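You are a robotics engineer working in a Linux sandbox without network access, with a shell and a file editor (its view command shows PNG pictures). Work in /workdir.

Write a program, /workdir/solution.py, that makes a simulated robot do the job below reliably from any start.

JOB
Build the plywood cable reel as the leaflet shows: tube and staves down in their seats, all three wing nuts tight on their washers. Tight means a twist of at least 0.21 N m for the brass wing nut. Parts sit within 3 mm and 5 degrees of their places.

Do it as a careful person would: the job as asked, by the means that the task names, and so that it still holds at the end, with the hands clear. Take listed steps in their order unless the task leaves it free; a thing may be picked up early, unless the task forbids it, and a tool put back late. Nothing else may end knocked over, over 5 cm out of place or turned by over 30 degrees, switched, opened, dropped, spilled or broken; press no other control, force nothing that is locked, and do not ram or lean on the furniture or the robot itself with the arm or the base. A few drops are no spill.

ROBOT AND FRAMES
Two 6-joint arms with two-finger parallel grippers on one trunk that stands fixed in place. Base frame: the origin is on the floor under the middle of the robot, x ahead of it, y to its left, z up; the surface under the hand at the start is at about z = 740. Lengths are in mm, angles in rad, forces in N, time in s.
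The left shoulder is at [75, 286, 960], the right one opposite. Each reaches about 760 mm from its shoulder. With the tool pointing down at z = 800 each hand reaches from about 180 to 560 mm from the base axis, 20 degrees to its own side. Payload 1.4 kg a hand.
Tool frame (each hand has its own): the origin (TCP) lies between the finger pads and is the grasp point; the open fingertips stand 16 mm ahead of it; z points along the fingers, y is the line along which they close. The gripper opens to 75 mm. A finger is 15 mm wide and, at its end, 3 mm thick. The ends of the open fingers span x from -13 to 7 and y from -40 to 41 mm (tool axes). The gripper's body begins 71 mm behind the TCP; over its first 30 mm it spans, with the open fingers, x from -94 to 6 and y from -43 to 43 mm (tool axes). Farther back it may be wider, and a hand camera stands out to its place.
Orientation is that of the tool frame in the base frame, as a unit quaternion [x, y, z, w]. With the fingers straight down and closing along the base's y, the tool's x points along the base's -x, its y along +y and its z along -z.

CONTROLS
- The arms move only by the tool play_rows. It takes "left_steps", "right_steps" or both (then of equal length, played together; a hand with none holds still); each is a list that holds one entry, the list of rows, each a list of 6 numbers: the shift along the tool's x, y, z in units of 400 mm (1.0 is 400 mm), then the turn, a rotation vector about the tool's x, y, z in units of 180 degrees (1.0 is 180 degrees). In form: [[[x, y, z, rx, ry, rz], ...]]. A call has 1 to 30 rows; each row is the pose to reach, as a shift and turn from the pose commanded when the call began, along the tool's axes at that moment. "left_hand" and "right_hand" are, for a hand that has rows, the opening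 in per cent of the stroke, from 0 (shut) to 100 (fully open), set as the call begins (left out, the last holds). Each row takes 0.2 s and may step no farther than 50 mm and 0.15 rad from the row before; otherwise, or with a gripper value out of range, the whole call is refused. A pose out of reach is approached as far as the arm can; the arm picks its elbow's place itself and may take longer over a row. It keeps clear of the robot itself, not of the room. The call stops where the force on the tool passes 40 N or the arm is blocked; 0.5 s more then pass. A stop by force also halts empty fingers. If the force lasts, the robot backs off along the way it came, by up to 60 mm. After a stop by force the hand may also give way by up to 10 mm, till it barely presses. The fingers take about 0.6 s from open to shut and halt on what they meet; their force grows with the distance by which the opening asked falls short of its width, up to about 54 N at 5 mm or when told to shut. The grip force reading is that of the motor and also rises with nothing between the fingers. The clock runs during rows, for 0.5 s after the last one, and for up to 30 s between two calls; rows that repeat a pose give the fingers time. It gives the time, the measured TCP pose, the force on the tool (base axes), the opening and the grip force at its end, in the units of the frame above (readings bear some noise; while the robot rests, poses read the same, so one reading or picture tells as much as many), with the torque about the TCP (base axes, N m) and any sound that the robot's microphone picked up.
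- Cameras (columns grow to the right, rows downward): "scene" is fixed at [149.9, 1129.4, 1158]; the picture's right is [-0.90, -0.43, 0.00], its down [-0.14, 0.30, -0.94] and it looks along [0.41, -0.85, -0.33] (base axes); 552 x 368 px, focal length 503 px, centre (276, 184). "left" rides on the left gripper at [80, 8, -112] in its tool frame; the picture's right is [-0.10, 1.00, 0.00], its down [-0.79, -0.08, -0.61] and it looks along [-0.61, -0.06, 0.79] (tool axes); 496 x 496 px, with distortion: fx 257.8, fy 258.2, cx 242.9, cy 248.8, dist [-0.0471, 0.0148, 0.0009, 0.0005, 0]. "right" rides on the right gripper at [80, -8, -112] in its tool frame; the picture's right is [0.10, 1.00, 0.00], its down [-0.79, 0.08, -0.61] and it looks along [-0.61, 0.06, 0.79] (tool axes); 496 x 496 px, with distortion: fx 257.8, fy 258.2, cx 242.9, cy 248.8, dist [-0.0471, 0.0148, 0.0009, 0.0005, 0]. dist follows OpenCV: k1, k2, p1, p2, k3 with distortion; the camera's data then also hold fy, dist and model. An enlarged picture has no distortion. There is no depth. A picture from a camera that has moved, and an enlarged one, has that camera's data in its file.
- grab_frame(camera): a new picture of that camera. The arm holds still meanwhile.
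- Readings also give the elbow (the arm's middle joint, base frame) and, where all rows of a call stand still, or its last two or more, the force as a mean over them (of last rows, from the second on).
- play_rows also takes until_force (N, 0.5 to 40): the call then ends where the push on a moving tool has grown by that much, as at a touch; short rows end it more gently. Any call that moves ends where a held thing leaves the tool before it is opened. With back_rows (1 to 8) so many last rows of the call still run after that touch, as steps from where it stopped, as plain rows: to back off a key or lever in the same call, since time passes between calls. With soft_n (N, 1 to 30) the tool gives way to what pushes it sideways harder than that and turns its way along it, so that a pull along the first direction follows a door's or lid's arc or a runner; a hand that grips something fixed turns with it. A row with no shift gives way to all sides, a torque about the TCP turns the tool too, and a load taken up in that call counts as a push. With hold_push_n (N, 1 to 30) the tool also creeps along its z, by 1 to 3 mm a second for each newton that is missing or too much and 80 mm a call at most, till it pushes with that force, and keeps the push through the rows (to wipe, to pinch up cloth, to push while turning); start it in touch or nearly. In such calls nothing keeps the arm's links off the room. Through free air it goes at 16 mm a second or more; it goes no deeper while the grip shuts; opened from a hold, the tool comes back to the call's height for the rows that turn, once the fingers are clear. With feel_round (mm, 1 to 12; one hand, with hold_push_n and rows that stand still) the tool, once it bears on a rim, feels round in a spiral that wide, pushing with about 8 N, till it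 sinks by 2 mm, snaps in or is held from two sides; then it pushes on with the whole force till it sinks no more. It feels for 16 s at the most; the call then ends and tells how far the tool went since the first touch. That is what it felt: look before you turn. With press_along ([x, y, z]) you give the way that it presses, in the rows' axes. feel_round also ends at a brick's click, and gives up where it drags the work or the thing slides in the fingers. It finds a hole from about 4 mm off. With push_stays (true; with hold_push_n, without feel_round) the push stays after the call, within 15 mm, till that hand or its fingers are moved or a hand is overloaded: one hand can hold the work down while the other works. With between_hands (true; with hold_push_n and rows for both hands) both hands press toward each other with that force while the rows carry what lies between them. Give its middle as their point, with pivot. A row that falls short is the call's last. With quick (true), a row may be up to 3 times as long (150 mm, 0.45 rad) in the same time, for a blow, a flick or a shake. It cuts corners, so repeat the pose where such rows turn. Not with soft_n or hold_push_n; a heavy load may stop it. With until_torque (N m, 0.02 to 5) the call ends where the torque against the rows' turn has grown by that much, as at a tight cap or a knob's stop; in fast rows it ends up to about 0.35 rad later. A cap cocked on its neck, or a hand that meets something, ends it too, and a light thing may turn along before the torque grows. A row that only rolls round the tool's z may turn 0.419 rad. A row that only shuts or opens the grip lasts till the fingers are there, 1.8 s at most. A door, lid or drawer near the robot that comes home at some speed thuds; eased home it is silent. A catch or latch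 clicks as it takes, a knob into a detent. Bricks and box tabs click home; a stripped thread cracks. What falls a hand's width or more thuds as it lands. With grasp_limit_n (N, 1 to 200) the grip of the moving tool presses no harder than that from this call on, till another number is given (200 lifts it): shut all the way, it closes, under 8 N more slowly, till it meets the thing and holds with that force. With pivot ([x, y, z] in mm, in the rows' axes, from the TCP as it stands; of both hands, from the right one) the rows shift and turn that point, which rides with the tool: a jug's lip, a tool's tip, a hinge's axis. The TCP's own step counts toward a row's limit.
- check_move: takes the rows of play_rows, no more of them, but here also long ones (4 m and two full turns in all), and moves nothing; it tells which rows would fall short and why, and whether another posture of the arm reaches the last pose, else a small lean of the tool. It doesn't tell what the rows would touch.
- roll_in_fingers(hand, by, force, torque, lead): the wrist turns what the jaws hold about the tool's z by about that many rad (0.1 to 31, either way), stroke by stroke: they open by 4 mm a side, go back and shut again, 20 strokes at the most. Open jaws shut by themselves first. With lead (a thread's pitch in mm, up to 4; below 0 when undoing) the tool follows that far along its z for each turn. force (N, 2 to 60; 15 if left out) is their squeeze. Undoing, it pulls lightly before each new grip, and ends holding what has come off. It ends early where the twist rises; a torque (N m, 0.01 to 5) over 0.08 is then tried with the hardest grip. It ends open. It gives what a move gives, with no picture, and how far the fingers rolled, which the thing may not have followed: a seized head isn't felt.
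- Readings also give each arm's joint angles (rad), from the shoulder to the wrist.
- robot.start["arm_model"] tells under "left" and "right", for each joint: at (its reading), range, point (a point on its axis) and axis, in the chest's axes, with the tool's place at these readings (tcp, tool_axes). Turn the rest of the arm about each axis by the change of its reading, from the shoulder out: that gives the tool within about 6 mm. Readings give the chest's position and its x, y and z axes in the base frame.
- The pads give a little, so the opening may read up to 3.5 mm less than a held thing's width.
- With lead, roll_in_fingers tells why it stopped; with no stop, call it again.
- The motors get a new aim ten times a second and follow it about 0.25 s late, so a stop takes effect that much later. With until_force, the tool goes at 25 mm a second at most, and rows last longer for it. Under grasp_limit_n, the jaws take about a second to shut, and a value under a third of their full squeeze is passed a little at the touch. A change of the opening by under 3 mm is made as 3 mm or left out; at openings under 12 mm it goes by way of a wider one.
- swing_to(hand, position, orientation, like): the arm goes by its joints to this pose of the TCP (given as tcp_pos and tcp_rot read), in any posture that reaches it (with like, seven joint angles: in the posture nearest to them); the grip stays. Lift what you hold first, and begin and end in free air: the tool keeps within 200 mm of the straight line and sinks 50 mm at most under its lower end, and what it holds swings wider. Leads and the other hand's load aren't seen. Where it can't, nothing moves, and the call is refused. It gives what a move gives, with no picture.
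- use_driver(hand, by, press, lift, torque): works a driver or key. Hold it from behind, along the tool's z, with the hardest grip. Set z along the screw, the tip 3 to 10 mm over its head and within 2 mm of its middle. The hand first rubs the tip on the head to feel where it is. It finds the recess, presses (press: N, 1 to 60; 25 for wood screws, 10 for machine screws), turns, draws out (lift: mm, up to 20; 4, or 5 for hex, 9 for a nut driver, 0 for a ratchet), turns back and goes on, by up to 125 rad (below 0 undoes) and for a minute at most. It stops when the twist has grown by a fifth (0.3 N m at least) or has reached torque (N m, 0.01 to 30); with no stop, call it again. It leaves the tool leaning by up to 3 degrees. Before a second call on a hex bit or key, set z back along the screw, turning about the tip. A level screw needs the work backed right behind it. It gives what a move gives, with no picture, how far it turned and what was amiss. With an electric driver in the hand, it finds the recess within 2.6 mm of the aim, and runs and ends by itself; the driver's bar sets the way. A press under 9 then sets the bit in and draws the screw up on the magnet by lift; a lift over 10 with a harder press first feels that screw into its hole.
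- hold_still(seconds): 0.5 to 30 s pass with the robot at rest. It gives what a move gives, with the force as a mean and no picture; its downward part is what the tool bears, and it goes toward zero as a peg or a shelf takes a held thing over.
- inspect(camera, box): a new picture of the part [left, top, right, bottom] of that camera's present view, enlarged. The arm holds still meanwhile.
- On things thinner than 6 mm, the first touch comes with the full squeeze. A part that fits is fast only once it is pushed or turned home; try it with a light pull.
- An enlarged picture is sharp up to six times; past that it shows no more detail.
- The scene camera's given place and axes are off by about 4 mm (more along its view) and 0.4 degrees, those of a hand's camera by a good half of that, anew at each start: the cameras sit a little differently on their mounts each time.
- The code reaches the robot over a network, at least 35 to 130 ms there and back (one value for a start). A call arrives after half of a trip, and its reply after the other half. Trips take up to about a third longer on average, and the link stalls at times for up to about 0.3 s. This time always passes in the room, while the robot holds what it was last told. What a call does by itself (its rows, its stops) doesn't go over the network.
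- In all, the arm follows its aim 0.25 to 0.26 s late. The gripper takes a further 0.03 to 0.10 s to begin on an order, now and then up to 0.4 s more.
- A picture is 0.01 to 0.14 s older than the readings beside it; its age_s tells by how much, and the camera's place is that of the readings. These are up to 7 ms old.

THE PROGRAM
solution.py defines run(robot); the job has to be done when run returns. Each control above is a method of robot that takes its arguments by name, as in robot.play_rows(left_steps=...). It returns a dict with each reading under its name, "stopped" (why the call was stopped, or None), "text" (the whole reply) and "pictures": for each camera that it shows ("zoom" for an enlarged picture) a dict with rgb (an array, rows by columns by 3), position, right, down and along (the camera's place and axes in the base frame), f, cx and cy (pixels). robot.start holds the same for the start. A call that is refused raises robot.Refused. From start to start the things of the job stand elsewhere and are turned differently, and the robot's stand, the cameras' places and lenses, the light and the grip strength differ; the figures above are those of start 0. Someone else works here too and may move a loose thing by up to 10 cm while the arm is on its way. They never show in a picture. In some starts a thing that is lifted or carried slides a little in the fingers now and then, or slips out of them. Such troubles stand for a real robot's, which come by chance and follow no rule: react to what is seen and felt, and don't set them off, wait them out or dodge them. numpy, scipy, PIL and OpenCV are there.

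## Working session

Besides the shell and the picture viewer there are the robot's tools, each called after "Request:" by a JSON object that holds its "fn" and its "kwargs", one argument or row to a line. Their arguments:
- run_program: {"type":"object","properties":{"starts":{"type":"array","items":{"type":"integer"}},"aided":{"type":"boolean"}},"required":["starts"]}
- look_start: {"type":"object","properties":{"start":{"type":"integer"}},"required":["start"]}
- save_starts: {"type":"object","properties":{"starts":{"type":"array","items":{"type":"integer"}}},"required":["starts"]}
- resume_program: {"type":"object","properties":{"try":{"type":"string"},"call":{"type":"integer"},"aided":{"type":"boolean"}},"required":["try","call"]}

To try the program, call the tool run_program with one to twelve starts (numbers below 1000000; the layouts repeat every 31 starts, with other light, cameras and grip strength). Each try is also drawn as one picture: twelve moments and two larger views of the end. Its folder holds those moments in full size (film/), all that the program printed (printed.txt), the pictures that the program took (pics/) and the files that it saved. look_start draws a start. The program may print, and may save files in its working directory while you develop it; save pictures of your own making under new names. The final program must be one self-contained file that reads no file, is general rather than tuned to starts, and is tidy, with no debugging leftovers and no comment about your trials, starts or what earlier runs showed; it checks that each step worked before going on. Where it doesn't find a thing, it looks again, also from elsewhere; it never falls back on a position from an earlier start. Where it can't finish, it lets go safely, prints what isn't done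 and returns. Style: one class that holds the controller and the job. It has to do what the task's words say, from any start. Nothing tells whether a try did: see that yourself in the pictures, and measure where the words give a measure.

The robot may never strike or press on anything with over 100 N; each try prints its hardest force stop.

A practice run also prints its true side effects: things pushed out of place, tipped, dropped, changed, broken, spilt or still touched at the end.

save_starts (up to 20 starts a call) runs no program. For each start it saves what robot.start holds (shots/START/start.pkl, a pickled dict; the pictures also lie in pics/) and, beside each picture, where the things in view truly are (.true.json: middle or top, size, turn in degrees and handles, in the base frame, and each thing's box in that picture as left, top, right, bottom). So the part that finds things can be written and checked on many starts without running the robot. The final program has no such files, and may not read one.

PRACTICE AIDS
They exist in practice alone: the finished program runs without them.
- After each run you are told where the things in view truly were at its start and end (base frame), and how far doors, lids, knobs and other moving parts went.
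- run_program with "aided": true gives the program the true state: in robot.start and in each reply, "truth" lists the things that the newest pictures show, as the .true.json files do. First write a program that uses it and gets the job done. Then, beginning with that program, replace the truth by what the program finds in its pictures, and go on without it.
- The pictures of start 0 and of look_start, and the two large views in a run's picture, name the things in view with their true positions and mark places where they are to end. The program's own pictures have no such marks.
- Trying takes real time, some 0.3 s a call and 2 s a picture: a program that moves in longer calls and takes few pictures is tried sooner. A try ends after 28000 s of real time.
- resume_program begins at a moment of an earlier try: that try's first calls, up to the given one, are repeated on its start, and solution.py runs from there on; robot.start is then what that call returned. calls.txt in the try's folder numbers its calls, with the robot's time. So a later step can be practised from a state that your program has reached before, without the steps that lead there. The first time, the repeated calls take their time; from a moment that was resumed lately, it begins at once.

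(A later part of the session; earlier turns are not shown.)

```bash
cd /workdir; cat src/a_geo.py src/b_shapes.py
```

```text
"""Builds the plywood cable reel: tube, staves, top flange, hub plate, washers and wing nuts.

Lengths are in mm and angles in rad. A pose is a 4 x 4 matrix, a twist is a shift followed by a rotation vector.
"""
from functools import lru_cache
from itertools import product
from types import SimpleNamespace

import cv2
import numpy as np
from scipy import ndimage
from scipy.sparse.csgraph import dijkstra
from scipy.spatial import ConvexHull
from scipy.spatial.transform import Rotation

PI = np.pi
EYE = np.eye(4)
UP = np.array([0.0, 0.0, 1.0])
THIRDS = np.arange(3) * 2 * PI / 3
TABLE = 740.0


# ---------------------------------------------------------------- rigid motions

def twist(x):
    """The pose, or array of poses, of one twist or an array of twists."""
    x = np.asarray(x, float)
    T = np.zeros(x.shape[:-1] + (4, 4))
    T[..., :3, :3] = Rotation.from_rotvec(x[..., 3:].reshape(-1, 3)).as_matrix().reshape(x.shape[:-1] + (3, 3))
    T[..., :3, 3] = x[..., :3]
    T[..., 3, 3] = 1
    return T


def untwist(T):
    turn = Rotation.from_matrix(T[..., :3, :3].reshape(-1, 3, 3)).as_rotvec().reshape(T.shape[:-2] + (3,))
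    return np.concatenate([T[..., :3, 3], turn], -1)


def shift(x=0.0, y=0.0, z=0.0):
    T = np.tile(EYE, np.broadcast(x, y, z).shape + (1, 1))
    T[..., 0, 3], T[..., 1, 3], T[..., 2, 3] = x, y, z
    return T


def turn(axis, angle):
    """Rotation about the axis "x", "y" or "z"."""
    i, j = {"x": (1, 2), "y": (2, 0), "z": (0, 1)}[axis]
    T = np.tile(EYE, np.shape(angle) + (1, 1))
    T[..., i, i] = T[..., j, j] = np.cos(angle)
    T[..., j, i] = np.sin(angle)
    T[..., i, j] = -T[..., j, i]
    return T


def invert(T):
    inverse = np.zeros_like(T)
    inverse[..., :3, :3] = np.swapaxes(T[..., :3, :3], -1, -2)
    inverse[..., :3, 3:] = -inverse[..., :3, :3] @ T[..., :3, 3:]
    inverse[..., 3, 3] = 1
    return inverse


def carry(T, points):
    """The points (n x 3) as seen from outside the pose or poses T."""
    return points @ np.swapaxes(T[..., :3, :3], -1, -2) + T[..., None, :3, 3]


def spot(T, point):
    return T[..., :3, :3] @ point + T[..., :3, 3]


def adjoint(T):
    R = T[:3, :3]
    return np.block([[R, np.cross(np.eye(3), T[:3, 3]) @ R], [np.zeros((3, 3)), R]])


def norm(v):
    return np.linalg.norm(v, axis=-1)


def unit(v):
    return v / (norm(v)[..., None] + 1e-12)


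def dot(a, b):
    return (a * b).sum(-1)


def polar(radius, angle, z=0.0):
    return np.stack(np.broadcast_arrays(radius * np.cos(angle), radius * np.sin(angle), z), -1)


def segment_distance(points, start, end):
    share = np.clip(dot(points - start, end - start) / (dot(end - start, end - start) + 1e-9), 0, 1)
    return norm(points - start - share[..., None] * (end - start))


def wrap(angle, period=2 * PI):
    return (angle + period / 2) % period - period / 2


# ---------------------------------------------------------------- the arm
# Joints: base yaw, shoulder, elbow, wrist pitch, wrist yaw, roll; signed so that both arms share one model.

SIDE = {"left": 1, "right": -1}
LOWEST = np.array([-2.0, -1.536, -1.12, -1.536, -1.536, -2.059])
HIGHEST = np.array([2.0, 2.059, 1.483, 1.536, 1.536, 2.059])
STIFFNESS = np.array([80.0, 80.0, 80.0, 10.0, 10.0, 10.0])
JOINT_AXES = "zyyyzx"
LINKS = [shift(), shift(20), shift(0, 0, 264), shift(245, 0, 60), shift(74), shift()]
FLANGE_TO_TOOL = shift(166.3, 0, -44) @ turn("y", PI / 2)
LINK_MASSES = [0.15, 1.3, 1.0, 0.45, 0.4, 0.6]
LINK_CENTRES = np.array([[0, 0, -10], [0, 0, 132], [125, 0, 53], [55, 0, 16], [1, 0, 0], [71, 0, -4.0]])


def arm_frames(q):
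    """The poses of the six links and of the tool over the arm's base."""
    frames, T = [], EYE
    for i in range(6):
        T = T @ LINKS[i] @ turn(JOINT_AXES[i], q[..., i])
        frames.append(T)
    return frames + [T @ FLANGE_TO_TOOL]


def arm_screws(q):
    """The twist of the tool, in its own axes, for a unit turn of each joint (6 x 6)."""
    frames = arm_frames(q)
    seen = invert(frames[6]) @ np.array(frames[:6])
    axes = np.array([T[:3, "xyz".index(a)] for T, a in zip(seen, JOINT_AXES)])
    return np.vstack([np.cross(seen[:, :3, 3], axes).T, axes.T])


def arm_joints(T):
    """The joints that put the tool at T over the arm's base; NaN out of reach."""
    wrist = T[..., :3, 3] - 166.3 * T[..., :3, 2] - 44 * T[..., :3, 0]
    base = np.arctan2(wrist[..., 1], wrist[..., 0])
    T = turn("z", -base) @ T
    yaw = np.arcsin(np.clip(T[..., 1, 2], -1, 1))
    pitch = wrap(np.arctan2(-T[..., 2, 2], T[..., 0, 2]) - PI / 3) + PI / 3
    out = np.hypot(wrist[..., 0], wrist[..., 1]) - 20 - 74 * np.cos(pitch)
    height = wrist[..., 2] + 74 * np.sin(pitch)
    span = np.hypot(out, height)
    cosine = (264 ** 2 + span ** 2 - 245 ** 2 - 60 ** 2) / (2 * 264 * span)
    shoulder = np.arctan2(out, height) - np.arccos(np.where(np.abs(cosine) < 1, cosine, np.nan))
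    forearm = np.arctan2(264 * np.cos(shoulder) - height, out - 264 * np.sin(shoulder)) + np.arctan2(60, 245)
    T = turn("z", -yaw) @ turn("y", -pitch) @ T
    roll = np.arctan2(T[..., 1, 0], -T[..., 2, 0])
    return np.stack([base, shoulder, wrap(forearm - shoulder), wrap(pitch - forearm), yaw, roll], -1)


def joint_slack(q):
    """How far the nearest joint is from its end; negative out of reach."""
    return np.nan_to_num(np.minimum(q - LOWEST, HIGHEST - q).min(-1), nan=-1.0)


def weight_torques(q, mass=0.0, centre=np.zeros(3)):
    """The joint torques (N m) that the arm's own weight exerts, and those of a mass at a point of the tool."""
    frames = arm_frames(q)
    places = [spot(T, c) for T, c in zip(frames, LINK_CENTRES)]
    load = spot(frames[6], centre)
    own, carried = [], []
    for i, name in enumerate(JOINT_AXES):
        origin, lever = frames[i][..., :3, 3], np.cross(frames[i][..., :3, "xyz".index(name)], UP) * 9.81e-3
        own.append(sum(m * dot(p - origin, lever) for m, p in zip(LINK_MASSES[i:], places[i:])))
        carried.append(mass * dot(load - origin, lever))
    return np.stack(own, -1), np.stack(carried, -1)


def pointing(position, heading, lean=0.0, roll=0.0):
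    """The tool pointing down, leaning outward in the direction heading, and rolled about its own z."""
    return shift(*position) @ turn("z", heading) @ turn("y", PI - lean) @ turn("z", roll)


# ---------------------------------------------------------------- solids
# A solid has a signed distance, convex parts that cover it, and edge samples: rows of place, tangent and the normals of the two faces.
# A shape's edges have a fifth row, with the widths of those faces.

def ring(inner, outer, low, high, at=(0, 0, 0), heading=0.0, half=PI, cut=None):
    """An upright disc, ring or sector of a ring; with cut, a "blind" or "through" one taken out of what came before it."""
    frame = shift(*at) @ turn("z", heading)
    bottom, top = low - 30 * (cut == "through"), high + 30 * bool(cut)

    def distance(p):
        x, y = p[..., 0] - at[0], p[..., 1] - at[1]
        radius = np.hypot(x, y)
        side = np.maximum(radius - outer, inner - radius) if inner else radius - outer
        if half < PI:
            along, across = x * frame[0, 0] + y * frame[1, 0], np.abs(y * frame[0, 0] - x * frame[1, 0])
            side = np.maximum(side, across * np.cos(half) - along * np.sin(half))
        end = np.maximum(bottom - p[..., 2], p[..., 2] - top)
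        return np.minimum(np.maximum(side, end), 0) + np.hypot(np.maximum(side, 0), np.maximum(end, 0))

    def edges(step):
        rows, outward = [], -1 if cut else 1
        for radius, sign in ((outer, outward), (inner, -outward))[:2 if inner else 1]:
            count = max(16, int(2 * half * radius / step))
            for angle in half * ((2 * np.arange(count) + 1) / count - 1):
                out, along = polar(1, angle), polar(1, angle + PI / 2)
                rows += [(radius * out + z * UP, along, sign * out, cap * UP) for z, cap in ((low, -1), (high, 1))]
        if not cut:
            count = max(12, int(2 * half * outer / 5))
            for angle in half * ((2 * np.arange(count) + 1) / count - 1):
                rows += line(polar(outer, angle, low), polar(outer, angle, high),
                             polar(1, angle - half / count), polar(1, angle + half / count), 1.5 * step)
        for end in (-1, 1) if half < PI and not cut else ():
            face, out = polar(1, end * (half + PI / 2)), polar(1, end * half)
            for radius, sign in ((outer, 1), (inner, -1)):
                rows += line(radius * out + low * UP, radius * out + high * UP, face, sign * out, step)
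            for z, cap in ((low, -1), (high, 1)):
                rows += line(inner * out + z * UP, outer * out + z * UP, face, cap * UP, min(step, 2.5))
        rows = np.array(rows) @ frame[:3, :3].T
        rows[:, 0] += at
        return rows

    count = 4 if half < PI else 1
    parts = [polar(np.array([inner, outer])[:, None, None], heading + np.linspace(-half, half, 25)[i:i + 24 // count + 1, None],
                   np.array([low, high])).reshape(-1, 3) + at for i in range(0, 24, 24 // count)]
    return SimpleNamespace(distance=distance, edges=edges, cut=cut, parts=parts)


def block(corners):
    """The convex hull of the corners."""
    corners = np.array(corners, float)
    hull = ConvexHull(corners)
    planes = np.unique(hull.equations.round(5), axis=0)

    def edges(step):
        rows = []
        for i, (simplex, neighbours) in enumerate(zip(hull.simplices, hull.neighbors)):
            for k, j in enumerate(neighbours):
                a, b = hull.equations[[i, j], :3]
                if i < j and a @ b < 0.999:
                    rows += line(*corners[np.delete(simplex, k)], a, b, step)
        return np.array(rows)

    return SimpleNamespace(distance=lambda p: (p @ planes[:, :3].T + planes[:, 3]).max(-1), edges=edges, cut=None,
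                           parts=[corners])


def box(xs, ys, zs):
    return block([(x, y, z) for x in xs for y in ys for z in zs])


def line(start, end, normal_a, normal_b, step):
    count = max(1, round(norm(end - start) / step))
    return [(start + (end - start) * (i + 0.5) / count, unit(end - start), normal_a, normal_b) for i in range(count)]


def make_shape(solids, step, grasps, **traits):
    """Joins solids into the model of a thing, with its true edges and some points inside it."""
    def distance(p):
        result = solids[0].distance(p)
        for solid in solids[1:]:
            result = np.maximum(result, -solid.distance(p)) if solid.cut else np.minimum(result, solid.distance(p))
        return result

    edges = np.vstack([solid.edges(step) for solid in solids])
    place, _, a, b = edges.transpose(1, 0, 2)
    edges = edges[(distance(place + 0.5 * a) > 0.2) & (distance(place + 0.5 * b) > 0.2)
                  & (distance(place - 0.5 * (a + b)) < 0)]
    place, _, a, b = edges.transpose(1, 0, 2)
    depths = np.arange(0.5, 30, 0.5)[:, None, None]
    widths = [np.cumprod(distance(place - 0.3 * own - depths * other) < 0, 0).sum(0) * 0.5 for own, other in ((a, b), (b, a))]
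    edges = np.concatenate([edges, np.c_[widths[0], widths[1], np.zeros(len(edges))][:, None]], 1)
    low, high = place.min(0), place.max(0)
    samples = np.random.default_rng(0).uniform(low - 16, high + 16, (60000, 3))
    depth = distance(samples)
    inside, around = samples[depth < 0], samples[(depth > 7) & (depth < 16)]
    centre = inside.mean(0)
    return SimpleNamespace(distance=distance, edges=edges, low=low, high=high, inside=inside[:60], around=around[:200],
                           parts=[part for solid in solids if not solid.cut for part in solid.parts],
                           centre=centre, radius=norm(place - centre).max(), outline=thin(place, 1.5 * step),
                           grasps=grasps, **traits)


def thin(points, spacing):
    return points[np.unique(np.floor(points / spacing), axis=0, return_index=True)[1]]


# ---------------------------------------------------------------- the parts

PLY = 12.0
GROOVE = 6.0
ROD_TOP = 147.0
HUB_PLATE = 2.0
RIB = 8.0
FINGERTIP = 16.0
HEADINGS = np.arange(24) * PI / 12
# At this lean the wrist's middle stands right over the grasp, so it keeps its place while a nut is turned.
NUT_LEAN = 0.26
ROD_PLACES = polar(48.0, THIRDS + PI / 3)
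WOOD, BLUE, BRASS, STEEL, BARE = range(5)
TINTS = np.array([[1, 0, -0.5], [-1, 0, 1], [0.5, 0.5, -0.8], [0.2, 0.2, 0.6]])


def pinch(point, heading, lean, width, spare, cost=0.0, by_tips=False, floor=False, rest=EYE, final=True):
    """A grasp in a thing's frame, given for one of its rests. The point is the TCP, or by_tips the fingertips.

    With floor the fingertips stand on a surface there. Without a width, the thing turns as it likes in the jaws. The jaws
    come wider by spare; where that is negative, they hold by spreading in a hole.
    """
    pose = pointing(point, heading, lean)
    if by_tips or floor:
        x = 5 * np.sin(1.6 * lean)
        pose = shift(z=6 * abs(np.sin(lean)) - x * np.sin(lean)) @ pose @ shift(-x, 0, -FINGERTIP)
    return SimpleNamespace(pose=invert(rest) @ pose, up=rest[2, :3], width=width, opening=(width or 0) + spare, cost=cost,
                           shut=75 * (spare < 0), floor=floor, final=final)


def drive_holes():
    return [ring(0, 12.65, -PLY, 0, at, cut="through") for at in polar(105.0, THIRDS)]


def reel_shape():
    """The bottom flange with its rods; the origin is the middle of its upper face."""
    solids = [ring(0, 134, -PLY, 0), *drive_holes(), ring(62.85, 75.05, -GROOVE, 0, cut="blind"),
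              ring(0, 17.2, -GROOVE, 0, cut="blind"), ring(0, 13.3, -PLY, -GROOVE, cut="through")]
    solids += [ring(0, 2.8, 0, ROD_TOP - 1.0, at) for at in ROD_PLACES]
    grasps = [pinch(rod + 75 * UP, heading, lean, 5.6, 24) for rod in ROD_PLACES for heading in HEADINGS
              for lean in (0.6, 0.8, 1.0)]
    return make_shape(solids, 6.0, grasps, colour=WOOD, period=2 * PI / 3, mass=0.55, rests=[shift(z=PLY)])


def rod_shape():
    """The threaded end of a rod; the origin is its tip."""
    solids = [block([*polar(3.0, HEADINGS, -22.0), *polar(3.0, HEADINGS, -1.2), *polar(1.85, HEADINGS)])]
    return make_shape(solids, 1.2, [], colour=STEEL, period=0, mass=0.0, rests=[])


def top_shape():
    solids = [ring(0, 134, -PLY, 0), *drive_holes(), ring(0, 16.45, -PLY, 0, cut="through")]
    solids += [ring(0, 3.6, -PLY, 0, at, cut="through") for at in ROD_PLACES]
    grasps = [pinch(polar(7.8 * lean - 4.4, heading, -10.0), heading, lean, 18.5, -14, 4 * abs(lean - 0.35), by_tips=True)
              for heading in HEADINGS for lean in (0.2, 0.35, 0.5, 0.65, 0.8)]
    return make_shape(solids, 6.0, grasps, colour=WOOD, period=2 * PI / 3, mass=0.45, rests=[shift(z=37), shift(z=PLY)])


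def stave_shape():
    """The origin is on the drum's axis, at the stave's foot."""
    grasps = [pinch(polar(68.5, angle, 115 + 3 * max(lean, 0)), angle + side * PI / 2, lean, 11.5, 18, abs(lean - 0.2))
              for angle in np.linspace(-0.8, 0.8, 9) for side in (-1, 1) for lean in np.arange(-0.5, 1.1, 0.25)]
    grasps += [pinch(polar(68.7, -0.9 * side, 113), side * (PI / 2 - 0.85), lean, 11, 18, 1.0)
               for side in (-1, 1) for lean in (0.75, 1.0, 1.2, 1.4, 1.57)]
    return make_shape([ring(64, 74, 0, 126, half=np.radians(57.8))], 5.0, grasps, colour=WOOD, period=2 * PI, mass=0.1,
                      rests=[EYE])


def tube_shape():
    grasps = [pinch(120 * UP, heading, lean, 32, 20, abs(lean - 0.2)) for heading in HEADINGS
              for lean in (-0.5, -0.25, 0, 0.25, 0.5, 0.75, 1.0, 1.2, 1.4, 1.57)]
    return make_shape([ring(12.6, 16, 0, 136)], 4.0, grasps, colour=STEEL, period=0, mass=0.06, rests=[EYE])


def hub_shape():
    solids = [ring(0, 62, 0, HUB_PLATE), ring(0, 17, HUB_PLATE, 16), ring(0, 13.3, 0, 16, cut="through")]
    solids += [ring(0, 3.5, 0, HUB_PLATE, at, cut="through") for at in ROD_PLACES]
    grasps = [pinch(HUB_PLATE * UP, heading, lean, 34, 16, abs(lean - 0.2), floor=True) for heading in HEADINGS
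              for lean in (-0.4, -0.2, 0, 0.2, 0.4, 0.6, 0.75, 0.85)]
    return make_shape(solids, 4.0, grasps, colour=BLUE, period=2 * PI / 3, mass=0.1, rests=[EYE])


def washer_shape():
    grasps = [pinch(-RIB * UP, heading, lean, 22, 14, abs(lean - 0.2), floor=True) for heading in HEADINGS
              for lean in (-0.2, 0, 0.2, 0.4, 0.6, 0.75)]
    grasps += [pinch(0 * UP, heading, 0.0, 22, 14, 8.0, floor=True) for heading in HEADINGS]
    return make_shape([ring(3.15, 11, 0, 2)], 1.8, grasps, colour=STEEL, period=0, mass=0.006, rests=[EYE])


def nut_shape():
    """The origin is the middle of the bearing face; the wings reach along y."""
    wing = [(6.7, 1.8), (13, 5.1), (16.5, 14), (14, 18), (9, 17), (5, 8.5)]
    solids = [block([*polar(7, HEADINGS), *polar(5.5, HEADINGS, 8.2)]), ring(0, 3.3, 0, 8.2, cut="through")]
    solids += [block([(x, side * y, z) for y, z in wing for x in (-1.25, 1.25)]) for side in (-1, 1)]
    shape = make_shape(solids, 1.3, [], colour=BRASS, period=2 * PI, mass=0.012)
    shape.rests = [resting(shape, turn("y", np.radians(tilt))) for tilt in (113, 0, 161)]
    shape.grasps = [pinch(0 * UP, heading, NUT_LEAN, 13.5, 18, floor=True) for heading in (PI / 2, -PI / 2)]
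    for rest in shape.rests:
        tips = spot(rest, 14 * UP) * [1, 1, 0]
        shape.grasps += [pinch(tips, heading, lean, 33, 14, 1.0, floor=True, rest=rest, final=False)
                         for heading in (0, PI) for lean in (0, 0.12) if rest is not shape.rests[1]]
        shape.grasps += [pinch(0 * UP, heading, lean, None, 50, 12.0, floor=True, rest=rest, final=False)
                         for heading in HEADINGS for lean in (0.3, 0.55, 0.8)]
    return shape


def board_shape():
    solids = [box((-65, 65), (-65, 65), (0, 8))]
    solids += [box((17, 53), (y - 4, y + 4), (8, 8 + RIB)) for y in (-44, 0, 44)]
    return make_shape(solids, 6.0, [], colour=None, period=2 * PI, mass=0.2, rests=[EYE])


def resting(shape, attitude):
    """The attitude, shifted so that the shape lies on z = 0 with its centre over the origin."""
    centre = spot(attitude, shape.centre)
    return shift(-centre[0], -centre[1], -carry(attitude, shape.edges[:, 0])[:, 2].min()) @ attitude


def standing(shape, pose, rest, floor):
    """The pose nearest to the given one in which the shape lies in this rest on a level floor."""
    R = pose[:3, :3] @ rest[:3, :3].T
    yaw = np.arctan2(R[1, 0] - R[0, 1], R[0, 0] + R[1, 1])
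    return shift(*spot(pose, shape.centre)[:2], floor) @ turn("z", yaw) @ shift(*-spot(rest, shape.centre)[:2]) @ rest


def kind_of(name):
    return name.split()[0]


# ---------------------------------------------------------------- the gripper

FINGER_SECTIONS = [(16, -5.6, 3), (5, -16, 5), (-11, -31, 8.5), (-25, -44, 14), (-38, -58, 19), (-51, -94, 26),
                   (-71, -94, 26)]
ARM_BALLS = [(1, (0, 0, z), 48) for z in (60, 130, 200, 264)] + [(2, (x, 0, 50), 42) for x in (50, 100, 150, 200, 245)]
ARM_BALLS += [(3, (30, 0, 10), 40), (3, (74, 0, 42), 36), (4, (0, 0, 0), 38), (5, (40, 0, 0), 36), (5, (72, 0, 0), 42)]


def gripper_pieces(opening):
    """The corners of the convex pieces of the gripper, in the tool's frame."""
    pieces = []
    for side in (-1, 1):
        rims = [[(x, side * (opening / 2 + y), z) for x in (6, back) for y in (0, thickness)]
                for z, back, thickness in FINGER_SECTIONS]
        pieces += [np.array(a + b) for a, b in zip(rims, rims[1:])]
    for xs, ys, zs in (((-94, 6), (-44, 44), (-86, -71)), ((-73, -15), (-29, 29), (-170, -86))):
        pieces.append(np.array([(x, y, z) for x in xs for y in ys for z in zs], float))
    return pieces


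@lru_cache(maxsize=None)
def gripper_balls(hand, opening):
    """Balls (x, y, z, radius) that cover the gripper and its camera; they are small near the fingertips."""
    balls = []
    depths, backs, thicknesses = np.array(FINGER_SECTIONS)[::-1].T
    for z in (16, 12, 7, 1, -6, -14, -23, -33, -44, -56, -67):
        back, thickness = np.interp(z, depths, backs), np.interp(z, depths, thicknesses)
        radius = thickness / 2
        count = int((6 - back - thickness) / max(4.0, 0.8 * thickness)) + 2
        for x in np.linspace(6 - radius, back + radius, count):
            balls += [(x, side * (opening / 2 + radius), min(z, FINGERTIP - radius), radius) for side in (-1, 1)]
    balls += [(x, y, -79, 14) for x in np.linspace(-82, -6, 5) for y in (-33, -11, 11, 33)]
    balls += [(x, 8 * SIDE[hand], -118, 9) for x in (0, 18, 36, 54)] + [(82, 8 * SIDE[hand], -118, 16)]
    return np.array(balls)
```

```bash
cd /workdir; cat src/c_vision.py src/d_estimate.py
```

```text
# ---------------------------------------------------------------- pictures

def make_view(camera, picture):
    """An undistorted picture with its pinhole model."""
    rgb, f, centre = picture["rgb"], picture["f"], np.array([picture["cx"], picture["cy"]])
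    if "dist" in picture:
        lens = np.array([[f, 0, centre[0]], [0, picture["fy"], centre[1]], [0, 0, 1]])
        rgb = cv2.undistort(rgb, lens, np.array(picture["dist"], float), None, lens * [[1, 1, 1], [1, f / lens[1, 1], 1], [1, 1, 1]])
    return SimpleNamespace(camera=camera, rgb=rgb, f=f, centre=centre, size=np.array(rgb.shape[1::-1]),
                           smooth=cv2.GaussianBlur(rgb.astype(np.float32), (0, 0), 0.7), chamfer=None, colours=None)


def stated_pose(picture):
    T = shift(*picture["position"])
    T[:3, :3] = Rotation.from_matrix(np.array([picture["right"], picture["down"], picture["along"]]).T).as_matrix()
    return T


def project(view, points):
    return points[..., :2] / np.maximum(points[..., 2:], 5.0) * view.f + view.centre


def pixel_at(view, pixels):
    """Rows and columns of the pixels, and whether each shows the room rather than the robot or nothing."""
    inside = ((pixels > 2) & (pixels < view.size - 3)).all(-1)
    column, row = np.moveaxis(np.clip(pixels + 0.5, 0, view.size - 1).astype(np.int32), -1, 0)
    return row, column, inside & ~view.hidden[row, column]


def colour_maps(view):
    """For each pixel, how much it looks like wood, blue paint, brass, steel and the bare table."""
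    if view.colours is None:
        rgb = view.smooth / view.white
        hue, saturation, value = cv2.split(cv2.cvtColor(rgb.astype(np.float32) + 0.02, cv2.COLOR_RGB2HSV))

        def ramp(x, none, full):
            return np.clip((x - none) / (full - none), 0, 1)

        view.colours = np.array([
            ramp(hue, 8, 18) * ramp(hue, 48, 42) * ramp(saturation, 0.18, 0.3) * ramp(value, 0.3, 0.5),
            ramp(hue, 190, 203) * ramp(hue, 245, 232) * ramp(saturation, 0.22, 0.36),
            ramp(hue, 36, 43) * ramp(hue, 80, 68) * ramp(saturation, 0.14, 0.3) * ramp(value, 0.3, 0.5),
            ramp(saturation, 0.24, 0.15) * ramp(value, 1.1, 1.3) * (1 - 0.5 * ramp(value, 1.8, 2.2)),
            ramp(saturation, 0.24, 0.15) * ramp(value, 1.5, 1.3) * ramp(value, 0.45, 0.6)])
    return view.colours


def chamfer_maps(view):
    """For each of eight directions, the distance from every pixel to the nearest edge of about that direction."""
    if view.chamfer is None:
        dx, dy = (cv2.Sobel(view.smooth, cv2.CV_32F, i, 1 - i) for i in (1, 0))
        size = dx * dx + dy * dy
        strongest = size.argmax(-1)[..., None]
        dx, dy, size = (np.take_along_axis(a, strongest, -1)[..., 0] for a in (dx, dy, size))
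        floor = max(14.0, 2.5 * np.sqrt(np.median(size)))
        edge = cv2.Canny(dx.astype(np.int16), dy.astype(np.int16), floor, 2 * floor, L2gradient=True) > 0
        direction = np.arctan2(dx, -dy) * 8 / PI
        view.chamfer = np.array([
            cv2.distanceTransform((~edge | (np.abs(wrap(direction - k, 8)) > 1.0)).astype(np.uint8), cv2.DIST_L2, 3)
            for k in range(8)])
    return view.chamfer


def facing(edges, eyes):
    """Which edges would show from eyes (in the shape's frame) if nothing stood before them."""
    place, _, a, b, _ = edges.transpose(1, 0, 2)
    sees_a, sees_b = eyes @ a.T > dot(a, place), eyes @ b.T > dot(b, place)
    return np.where(dot(a, b) < 0.8, sees_a | sees_b, sees_a ^ sees_b)


def distinct(view, edges, pose):
    """Which edges are not the faint lower edge of a side that shows as a mere line."""
    place, _, a, b, widths = edges.transpose(1, 0, 2)
    sight = invert(pose)[:3, 3] - place
    strips = widths[:, :2] * np.c_[dot(sight, a), dot(sight, b)] * view.f / dot(sight, sight)[:, None]
    lower = np.minimum(a @ pose[:3, :3].T @ view.up, b @ pose[:3, :3].T @ view.up) < -0.7
    return ~lower | (strips.max(1) > np.maximum(4.0, 2.2 * view.f / norm(sight)))


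def unblocked(starts, eye, shape):
    """Which straight lines from starts to eye (in the shape's frame) pass the shape by."""
    ray = eye - starts + 1e-9
    crossings = (np.array([shape.low, shape.high])[:, None] - starts) / ray
    enter, leave = np.maximum(crossings.min(0).max(1), 0), np.minimum(crossings.max(0).min(1), 1)
    near = leave > enter
    free = np.ones(len(starts), bool)
    if near.any():
        share = enter[near, None] + (leave - enter)[near, None] * np.linspace(0.02, 1, 48) ** 1.5
        free[near] = shape.distance(starts[near, None] + share[..., None] * ray[near, None]).min(1) > -0.1
    return free


def match(view, shape, edges, poses, tolerance):
    """How well the shape at each of the poses (in the camera's frame) explains the picture, and how much of it shows."""
    places = carry(poses, edges[:, 0])
    pixels = project(view, places)
    run = project(view, places + 0.1 * edges[:, 1] @ np.swapaxes(poses[:, :3, :3], 1, 2)) - pixels
    direction = np.rint(np.arctan2(run[..., 1], run[..., 0]) * 8 / PI).astype(int) % 8
    row, column, shown = pixel_at(view, pixels)
    front = facing(edges, invert(poses)[:, :3, 3])
    reach = np.maximum(1.3, tolerance * view.f / np.maximum(places[..., 2], 20))
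    close = 1 / (1 + (chamfer_maps(view)[direction, row, column] / reach) ** 2)
    seen = (front & shown).sum(1)
    score = (close * (front & shown)).sum(1) / (seen + 2)
    if shape.colour is not None:
        row, column, shown = pixel_at(view, project(view, carry(poses, shape.inside)))
        score *= 0.4 + 0.6 * (colour_maps(view)[shape.colour, row, column] * shown).sum(1) / (shown.sum(1) + 0.5)
    return score, seen / (front.sum(1) + 1e-9)


def colour_share(view, shape, pose, edges):
    """How much of what lies just inside the edges has the shape's colour."""
    if shape.colour is None:
        return 1.0
    depth = np.minimum(edges[:, 4, :2] / 2, 3.0)
    inner = edges[:, 0] - edges[:, 2] * depth[:, 1:] - edges[:, 3] * depth[:, :1]
    row, column, _ = pixel_at(view, project(view, carry(pose, inner)))
    maps = colour_maps(view)[:, row, column]
    return np.mean(1 - maps[:STEEL].max(0) if shape.colour == STEEL else maps[shape.colour])


def anneal(score, shape, spread, finest, rng, count=400):
    """Searches the twists of the shape within the covariance spread for the one that scores best."""
    root = np.linalg.cholesky(spread + 1e-12 * np.eye(6))
    sample = shape.outline[::max(1, len(shape.outline) // 40)]
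    motion = np.concatenate([np.broadcast_to(np.eye(3), (len(sample), 3, 3)), np.cross(sample[:, None], np.eye(3)).transpose(0, 2, 1)], 2) @ root
    sizes, axes = np.linalg.eigh(np.einsum("nij,nik->jk", motion, motion) / len(sample))
    sizes, root = np.sqrt(np.maximum(sizes, 1e-12)), root @ axes
    tolerance = max(finest, sizes.max() / 2.5)
    trials = rng.normal(size=(2 * count, 6))
    trials[0] = 0
    while True:
        scores = score(trials @ root.T, tolerance)
        order = np.argsort(0.004 * dot(trials, trials) - scores)
        if tolerance < 0.7 * finest:
            return root @ trials[order[0]], scores[order[0]]
        best = trials[order[:count // 10]]
        trials = best[(rng.random(count) ** 2 * len(best)).astype(int)]
        trials = np.vstack([best, trials + rng.normal(size=trials.shape) * np.minimum(0.5, 0.6 * tolerance / sizes)])
        tolerance *= 0.72


def edge_offsets(view, shape, edges, pose, reach):
    """Looks for each edge along its normal. Gives the pixels off, their slope for a twist, and which were found."""
    place, tangent, a, b, _ = edges.transpose(1, 0, 2)
    R, eye = pose[:3, :3], invert(pose)[:3, 3]
    points = carry(pose, place)
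    pixels = project(view, points)
    along = unit(project(view, points + 0.01 * tangent @ R.T) - pixels)
    across = along[:, ::-1] * [1, -1]
    sees_a, sees_b = dot(eye - place, a) > 0, dot(eye - place, b) > 0
    higher = (a - b) @ R.T @ view.up
    own_a = np.where(sees_a & sees_b, higher > 0, sees_a)
    inward = -np.where(own_a[:, None], b, a)
    across *= np.sign(dot(project(view, points + 0.01 * inward @ R.T) - pixels, across) + 1e-15)[:, None]
    steps = np.arange(-np.ceil(reach) - 1, np.ceil(reach) + 1.1, 0.5)
    grid = (pixels[:, None] + steps[:, None] * across[:, None]).astype(np.float32)
    profile = sum(cv2.remap(view.smooth, *np.moveaxis(grid + np.float32(k * along[:, None]), -1, 0), cv2.INTER_LINEAR,
                            borderMode=cv2.BORDER_REPLICATE) for k in (-1, 0, 1)) / 3
    rise = profile[:, 2:] - profile[:, :-2]
    steps, strength = steps[1:-1], norm(rise)
    weight = np.sqrt(strength) * np.exp(-0.5 * (steps / (0.6 * reach)) ** 2)
    if shape.colour is not None:
        signed = (sees_a ^ sees_b) | (np.abs(higher) > 0.5)
        weight *= np.where(signed[:, None] & (rise @ TINTS[shape.colour] < 0), 0.4, 1.0)
    peak = (strength[:, 1:-1] >= strength[:, :-2]) & (strength[:, 1:-1] > strength[:, 2:]) & (strength[:, 1:-1] > 5)
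    index, each = (weight[:, 1:-1] * peak).argmax(1) + 1, np.arange(len(edges))
    before, top, after = (strength[each, index + k] for k in (-1, 0, 1))
    offsets = steps[index] + 0.25 * (before - after) / np.minimum(before - 2 * top + after, -1e-6)
    pull = np.c_[across, -dot(across, points[:, :2]) / points[:, 2]] * (view.f / points[:, 2:]) @ R
    return offsets, np.c_[pull, np.cross(place, pull)], peak.any(1)


def fit_edges(view, shape, edges, pose, spread, start, reach):
    """The twist from pose that lays the edges on those of the picture, its information, and the share that fits."""
    prior, estimate = np.linalg.inv(spread), start
    grain = np.hypot(0.5, 0.12 * view.f / norm(spot(pose, shape.centre)))
    for reach in np.geomspace(max(reach, 3 * grain), 3 * grain, 4):
        offsets, slope, found = edge_offsets(view, shape, edges, pose @ twist(estimate), reach)
        known, step = untwist(invert(pose @ twist(estimate)) @ pose), np.zeros(6)
        for scale in (reach / 2, reach / 3, reach / 4):
            miss = offsets - slope @ step
            weight = found / (1 + (miss / scale) ** 2) ** 2 / grain ** 2 / max(1.0, np.sqrt(len(edges) / 12))
            information = slope.T @ (slope * weight[:, None])
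            step = np.linalg.solve(information + prior, slope.T @ (weight * offsets) + prior @ known)
        estimate = untwist(twist(estimate) @ twist(step))
    return estimate, information, found & (np.abs(offsets - slope @ step) < 1.6 * grain)


# ---------------------------------------------------------------- the controller and the job

class Trouble(Exception):
    """A step did not work."""


# A joint truly stands at its reading plus six terms: offset, flex under weight, gain, backlash against the motor,
# backlash against weight, and a rest that changes as the arm moves.
JOINT_ERROR_SPREAD = np.array([[30, 30, 35, 40, 40, 60], [0.1, 3, 4, 6, 6, 6], [10] * 6, [2, 1.5, 1.5, 1.5, 1.5, 1.5],
                               [0.1, 3, 2, 2, 2, 2], [1.0, 1.0, 1.2, 1.5, 1.5, 1.5]]) / 1000
MIDDLE_JOINTS = np.array([0, 0.4, 0.2, 0.7, 0, 0])
# Per joint, the lead of the command: bias, friction, friction per N m of weight, share of the load's pull.
LAG_GUESS = np.array([[0, 0.005, 0, 1], [0, 0.003, 0.0024, 1], [0, 0.006, 0.002, 1], [0, 0.011, 0, 1], [0, 0.008, 0, 1],
                      [0, 0.010, 0, 1]])
LAG_SPREAD = np.array([[0.004, 0.002, 0.0003, 0.3]] * 6)
PLAY = 0.002
PULSE_GAIN = np.array([0.4, 0.55, 0.6, 0.4, 0.35, 0.4])
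PULSE_NOISE = np.array([0.0012, 0.0025, 0.0025, 0.0008, 0.0008, 0.0008])
JOINT_SETS = np.array([[number >> j & 1 for j in range(6)] for number in range(1, 64)], float)
PICTURE_NOISE = np.array([0.1, 0.1, 0.1, 0.001, 0.001, 0.001])
# Heading, radius, height, lean and roll of the tool.
SURVEY_STATIONS = {
    "left": [(-0.75, 300, 1000, 0.1, 0.2), (-0.6, 420, 1020, 0.42, -0.2), (-0.25, 350, 1020, 0.25, 0.0),
             (0.0, 430, 1010, 0.45, 0.25), (0.5, 360, 1020, 0.3, -0.3), (0.1, 260, 1000, 0.05, 0.0)],
    "right": [(0.0, 260, 1000, 0.05, 0.0), (-0.1, 430, 1010, 0.45, -0.25), (0.25, 350, 1020, 0.25, 0.0),
              (0.4, 430, 1010, 0.45, 0.2), (0.85, 420, 1020, 0.45, 0.0), (0.7, 300, 1000, 0.1, -0.2)]}
MAP_STEP = 4.0
MAP_AXES = np.arange(150, 830, MAP_STEP), np.arange(-620, 860, MAP_STEP)
OTHER = {"left": "right", "right": "left"}
JOINT_LEVERS = np.array([400, 400, 350, 240, 200, 120])
PLATFORM_FRONT = 125.0
REST_HEIGHT = 25.0
TRANSIT_GAP = 25.0
HOVER = 50.0
POISE = 6.0
SWEEP = 160.0
STATION_RADIUS = 395.0
REGRASP_COST = 8.0
# Per kind: the height of the seat over the reel, how far above it the part first meets its guide, how closely it has to
# be aimed there (level, tilt, yaw), and the way in (outward, upward), which ends where the part is let go.
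SEATINGS = {kind: SimpleNamespace(height=height, guide=guide, aim=aim, entry=entry)
            for kind, height, guide, aim, entry in [
                ("tube", -GROOVE, GROOVE, (0.4, 0.015, 1.0), [(0, 45), (0, 22), (0, 0)]),
                ("stave", -GROOVE, GROOVE, (0.5, 0.012, 0.01), [(25, 35), (0, 22), (0, 0)]),
                ("top", 132, 27, (0.6, 0.015, 0.012), [(0, 60), (0, 43), (0, 0)]),
                ("hub", 132, 15, (0.5, 0.02, 0.012), [(0, 48), (0, 30), (0, 0)]),
                ("washer", 134, 13, (0.5, 0.06, 1.0), [(0, 45), (0, 28), (0, RIB)]),
                ("nut", 136, 11, (0.4, 0.03, 0.1), [(0, 42), (0, 25), (0, 2)])]}
PARTS = ["reel", "top", "stave 0", "stave 1", "stave 2", "hub", "tube", "washer 0", "washer 1", "washer 2", "nut 0", "nut 1",
         "nut 2"]
KINDS = {"reel": reel_shape, "top": top_shape, "stave": stave_shape, "hub": hub_shape, "tube": tube_shape,
         "washer": washer_shape, "board": board_shape, "nut": nut_shape, "rod": rod_shape}


def map_cells(places):
    return tuple(np.clip(np.rint((places[..., i] - axis[0]) / MAP_STEP).astype(int), 0, len(axis) - 1)
                 for i, axis in enumerate(MAP_AXES))


def strain(slack):
    """The cost of coming near the end of a joint."""
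    return 4 * np.clip(1 - slack / 0.3, 0, 1) ** 2


class ReelBuilder:
    """Keeps one joint estimate of the arms' errors and the things' poses, and builds the reel with it."""

    def __init__(self, robot):
        self.robot = robot
        self.rng = np.random.default_rng(0)
        self.shapes = {kind: make() for kind, make in KINDS.items()}
        self.covariance = np.zeros((0, 0))
        self.nodes, self.things, self.arms, self.lenses, self.whites = {}, {}, {}, {}, {}
        self.kept = None
        for hand, side in SIDE.items():
            self.anchor(hand + " base", None, shift(60, 300 * side, 960), [5, 5, 4, 0.01, 0.014, 0.005])
            q, base = self.joint_reading(robot.start, hand), shift(60, 300 * side, 960)
            mount = invert(base @ arm_frames(q)[6]) @ stated_pose(robot.start["pictures"][hand])
            self.anchor(hand + " camera", hand, mount, [1.5, 1.5, 1.5, 0.003, 0.003, 0.003])
            self.arms[hand] = SimpleNamespace(
                base=base, mount=mount, pictures=1, q=q, command=q, way=np.zeros(6), extra=np.zeros((6, 2)), held=None, way_out=[], clear=75,
                opening=robot.start[hand + "_opening"], errors=np.zeros((6, 6)), at=self.extend(36),
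                lag=LAG_GUESS.copy(), lag_spread=np.array([np.diag(row ** 2) for row in LAG_SPREAD]))
            self.covariance[self.arms[hand].at, self.arms[hand].at] = np.diag(JOINT_ERROR_SPREAD.ravel() ** 2)
        self.anchor("scene camera", None, stated_pose(robot.start["pictures"]["scene"]), [3, 3, 6, 0.005, 0.005, 0.005])
        for camera, picture in robot.start["pictures"].items():
            self.lenses[camera] = make_view(camera, picture)

    # ------------------------------------------------------------ the estimate

    def extend(self, count):
        self.covariance = np.pad(self.covariance, (0, count))
        return slice(len(self.covariance) - count, len(self.covariance))

    def anchor(self, name, parent, pose, spread):
        """Starts the estimate of a pose over its parent afresh; spread is a covariance or six deviations."""
        at = self.nodes[name].at if name in self.nodes else self.extend(6)
        self.nodes[name] = SimpleNamespace(parent=parent, pose=pose, at=at)
        self.covariance[at] = self.covariance[:, at] = 0
        self.covariance[at, at] = spread if np.ndim(spread) == 2 else np.diag(np.square(spread))

    def loosen(self, name, spread):
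        at = self.nodes[name].at
        self.covariance[at, at] += spread

    def error_terms(self, hand, q):
        arm = self.arms[hand]
        torque = sum(weight_torques(q, *self.load(hand)))
        return np.stack(np.broadcast_arrays(1.0, torque, q - MIDDLE_JOINTS, arm.way, np.tanh(torque / 0.05), 1.0), -2)

    def true_joints(self, hand, q):
        return q + (self.error_terms(hand, q) * self.arms[hand].errors).sum(-2)

    def load(self, hand):
        """The mass in the hand, and its place in the tool's frame."""
        name = self.arms[hand].held
        if name is None:
            return 0.0, np.zeros(3)
        return self.things[name].shape.mass, spot(self.nodes[name].pose, self.things[name].shape.centre)

    def linearised(self, name):
        """The pose of a hand, camera or thing in the room, and how its twist follows the estimate's errors."""
        if name is None:
            return EYE, np.zeros((6, len(self.covariance)))
        if name in SIDE:
            arm = self.arms[name]
            terms = self.error_terms(name, arm.q)
            q = arm.q + (terms * arm.errors).sum(0)
            parent, own, at = name + " base", arm_frames(q)[6], arm.at
            effect = (arm_screws(q)[:, None] * terms).reshape(6, 36)
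        else:
            node = self.nodes[name]
            parent, own, at, effect = node.parent, node.pose, node.at, np.eye(6)
        pose, slope = self.linearised(parent)
        slope = adjoint(invert(own)) @ slope
        slope[:, at] += effect
        return pose @ own, slope

    def pose(self, name):
        return self.linearised(name)[0]

    def centre(self, name):
        return spot(self.pose(name), self.things[name].shape.centre)

    def relative(self, name, frame):
        (pose, slope), (frame_pose, frame_slope) = self.linearised(name), self.linearised(frame)
        pose = invert(frame_pose) @ pose
        return pose, slope - adjoint(invert(pose)) @ frame_slope

    def reparent(self, name, parent):
        """Lets the thing ride with another parent from now on."""
        pose, slope = self.relative(name, parent)
        node = self.nodes[name]
        node.parent, node.pose = parent, pose
        self.covariance[node.at] = slope @ self.covariance
        self.covariance[:, node.at] = self.covariance @ slope.T

    def absorb(self, name, frame, measured, information):
        """Corrects the estimate by a measured pose of a thing in a frame."""
        noise = np.diag(PICTURE_NOISE ** 2)
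        information = information @ np.linalg.inv(np.eye(6) + noise @ information)
        applied = np.zeros(len(self.covariance))
        for _ in range(3):
            pose, slope = self.relative(name, frame)
            lever = self.covariance @ slope.T
            gain = lever @ np.linalg.solve(np.eye(6) + information @ slope @ lever, information)
            step = gain @ (untwist(invert(pose) @ measured) + slope @ applied) - applied
            applied += step
            for node in self.nodes.values():
                node.pose = node.pose @ twist(step[node.at])
            for arm in self.arms.values():
                arm.errors += step[arm.at].reshape(6, 6)
        self.covariance -= gain @ lever.T
        self.covariance = (self.covariance + self.covariance.T) / 2

    def set_joints(self, hand, q):
        """Notes new joint readings; the farther a joint has turned, the less is known of its unexplained error."""
        arm = self.arms[hand]
        moved = np.abs(q - arm.q)
        keep = np.exp(-(moved + 0.3 * moved.max()) / 0.4 - 0.03 * np.minimum(moved / 0.003, 1))
        at = np.arange(arm.at.stop - 6, arm.at.stop)
        self.covariance[at] *= keep[:, None]
        self.covariance[:, at] *= keep
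        self.covariance[at, at] += (1 - keep ** 2) * JOINT_ERROR_SPREAD[5] ** 2
        arm.errors[5] *= keep
        arm.q = q

    @staticmethod
    def joint_reading(reply, hand):
        side = SIDE[hand]
        q = (np.delete(reply[hand + "_joint angles"], 2) - np.array([0, 0, PI / 2, 0, PI / 2, 0])) * [-side, 1, 1, 1, side, -side]
        tool = shift(60, 300 * side, 960) @ arm_frames(q)[6]
        slope = tool[:3, :3] @ arm_screws(q)[:3]
        return q + slope.T @ np.linalg.solve(slope @ slope.T + 350.0 ** 2 * np.eye(3) / 4, reply[hand + "_tcp_pos"] - tool[:3, 3])
```

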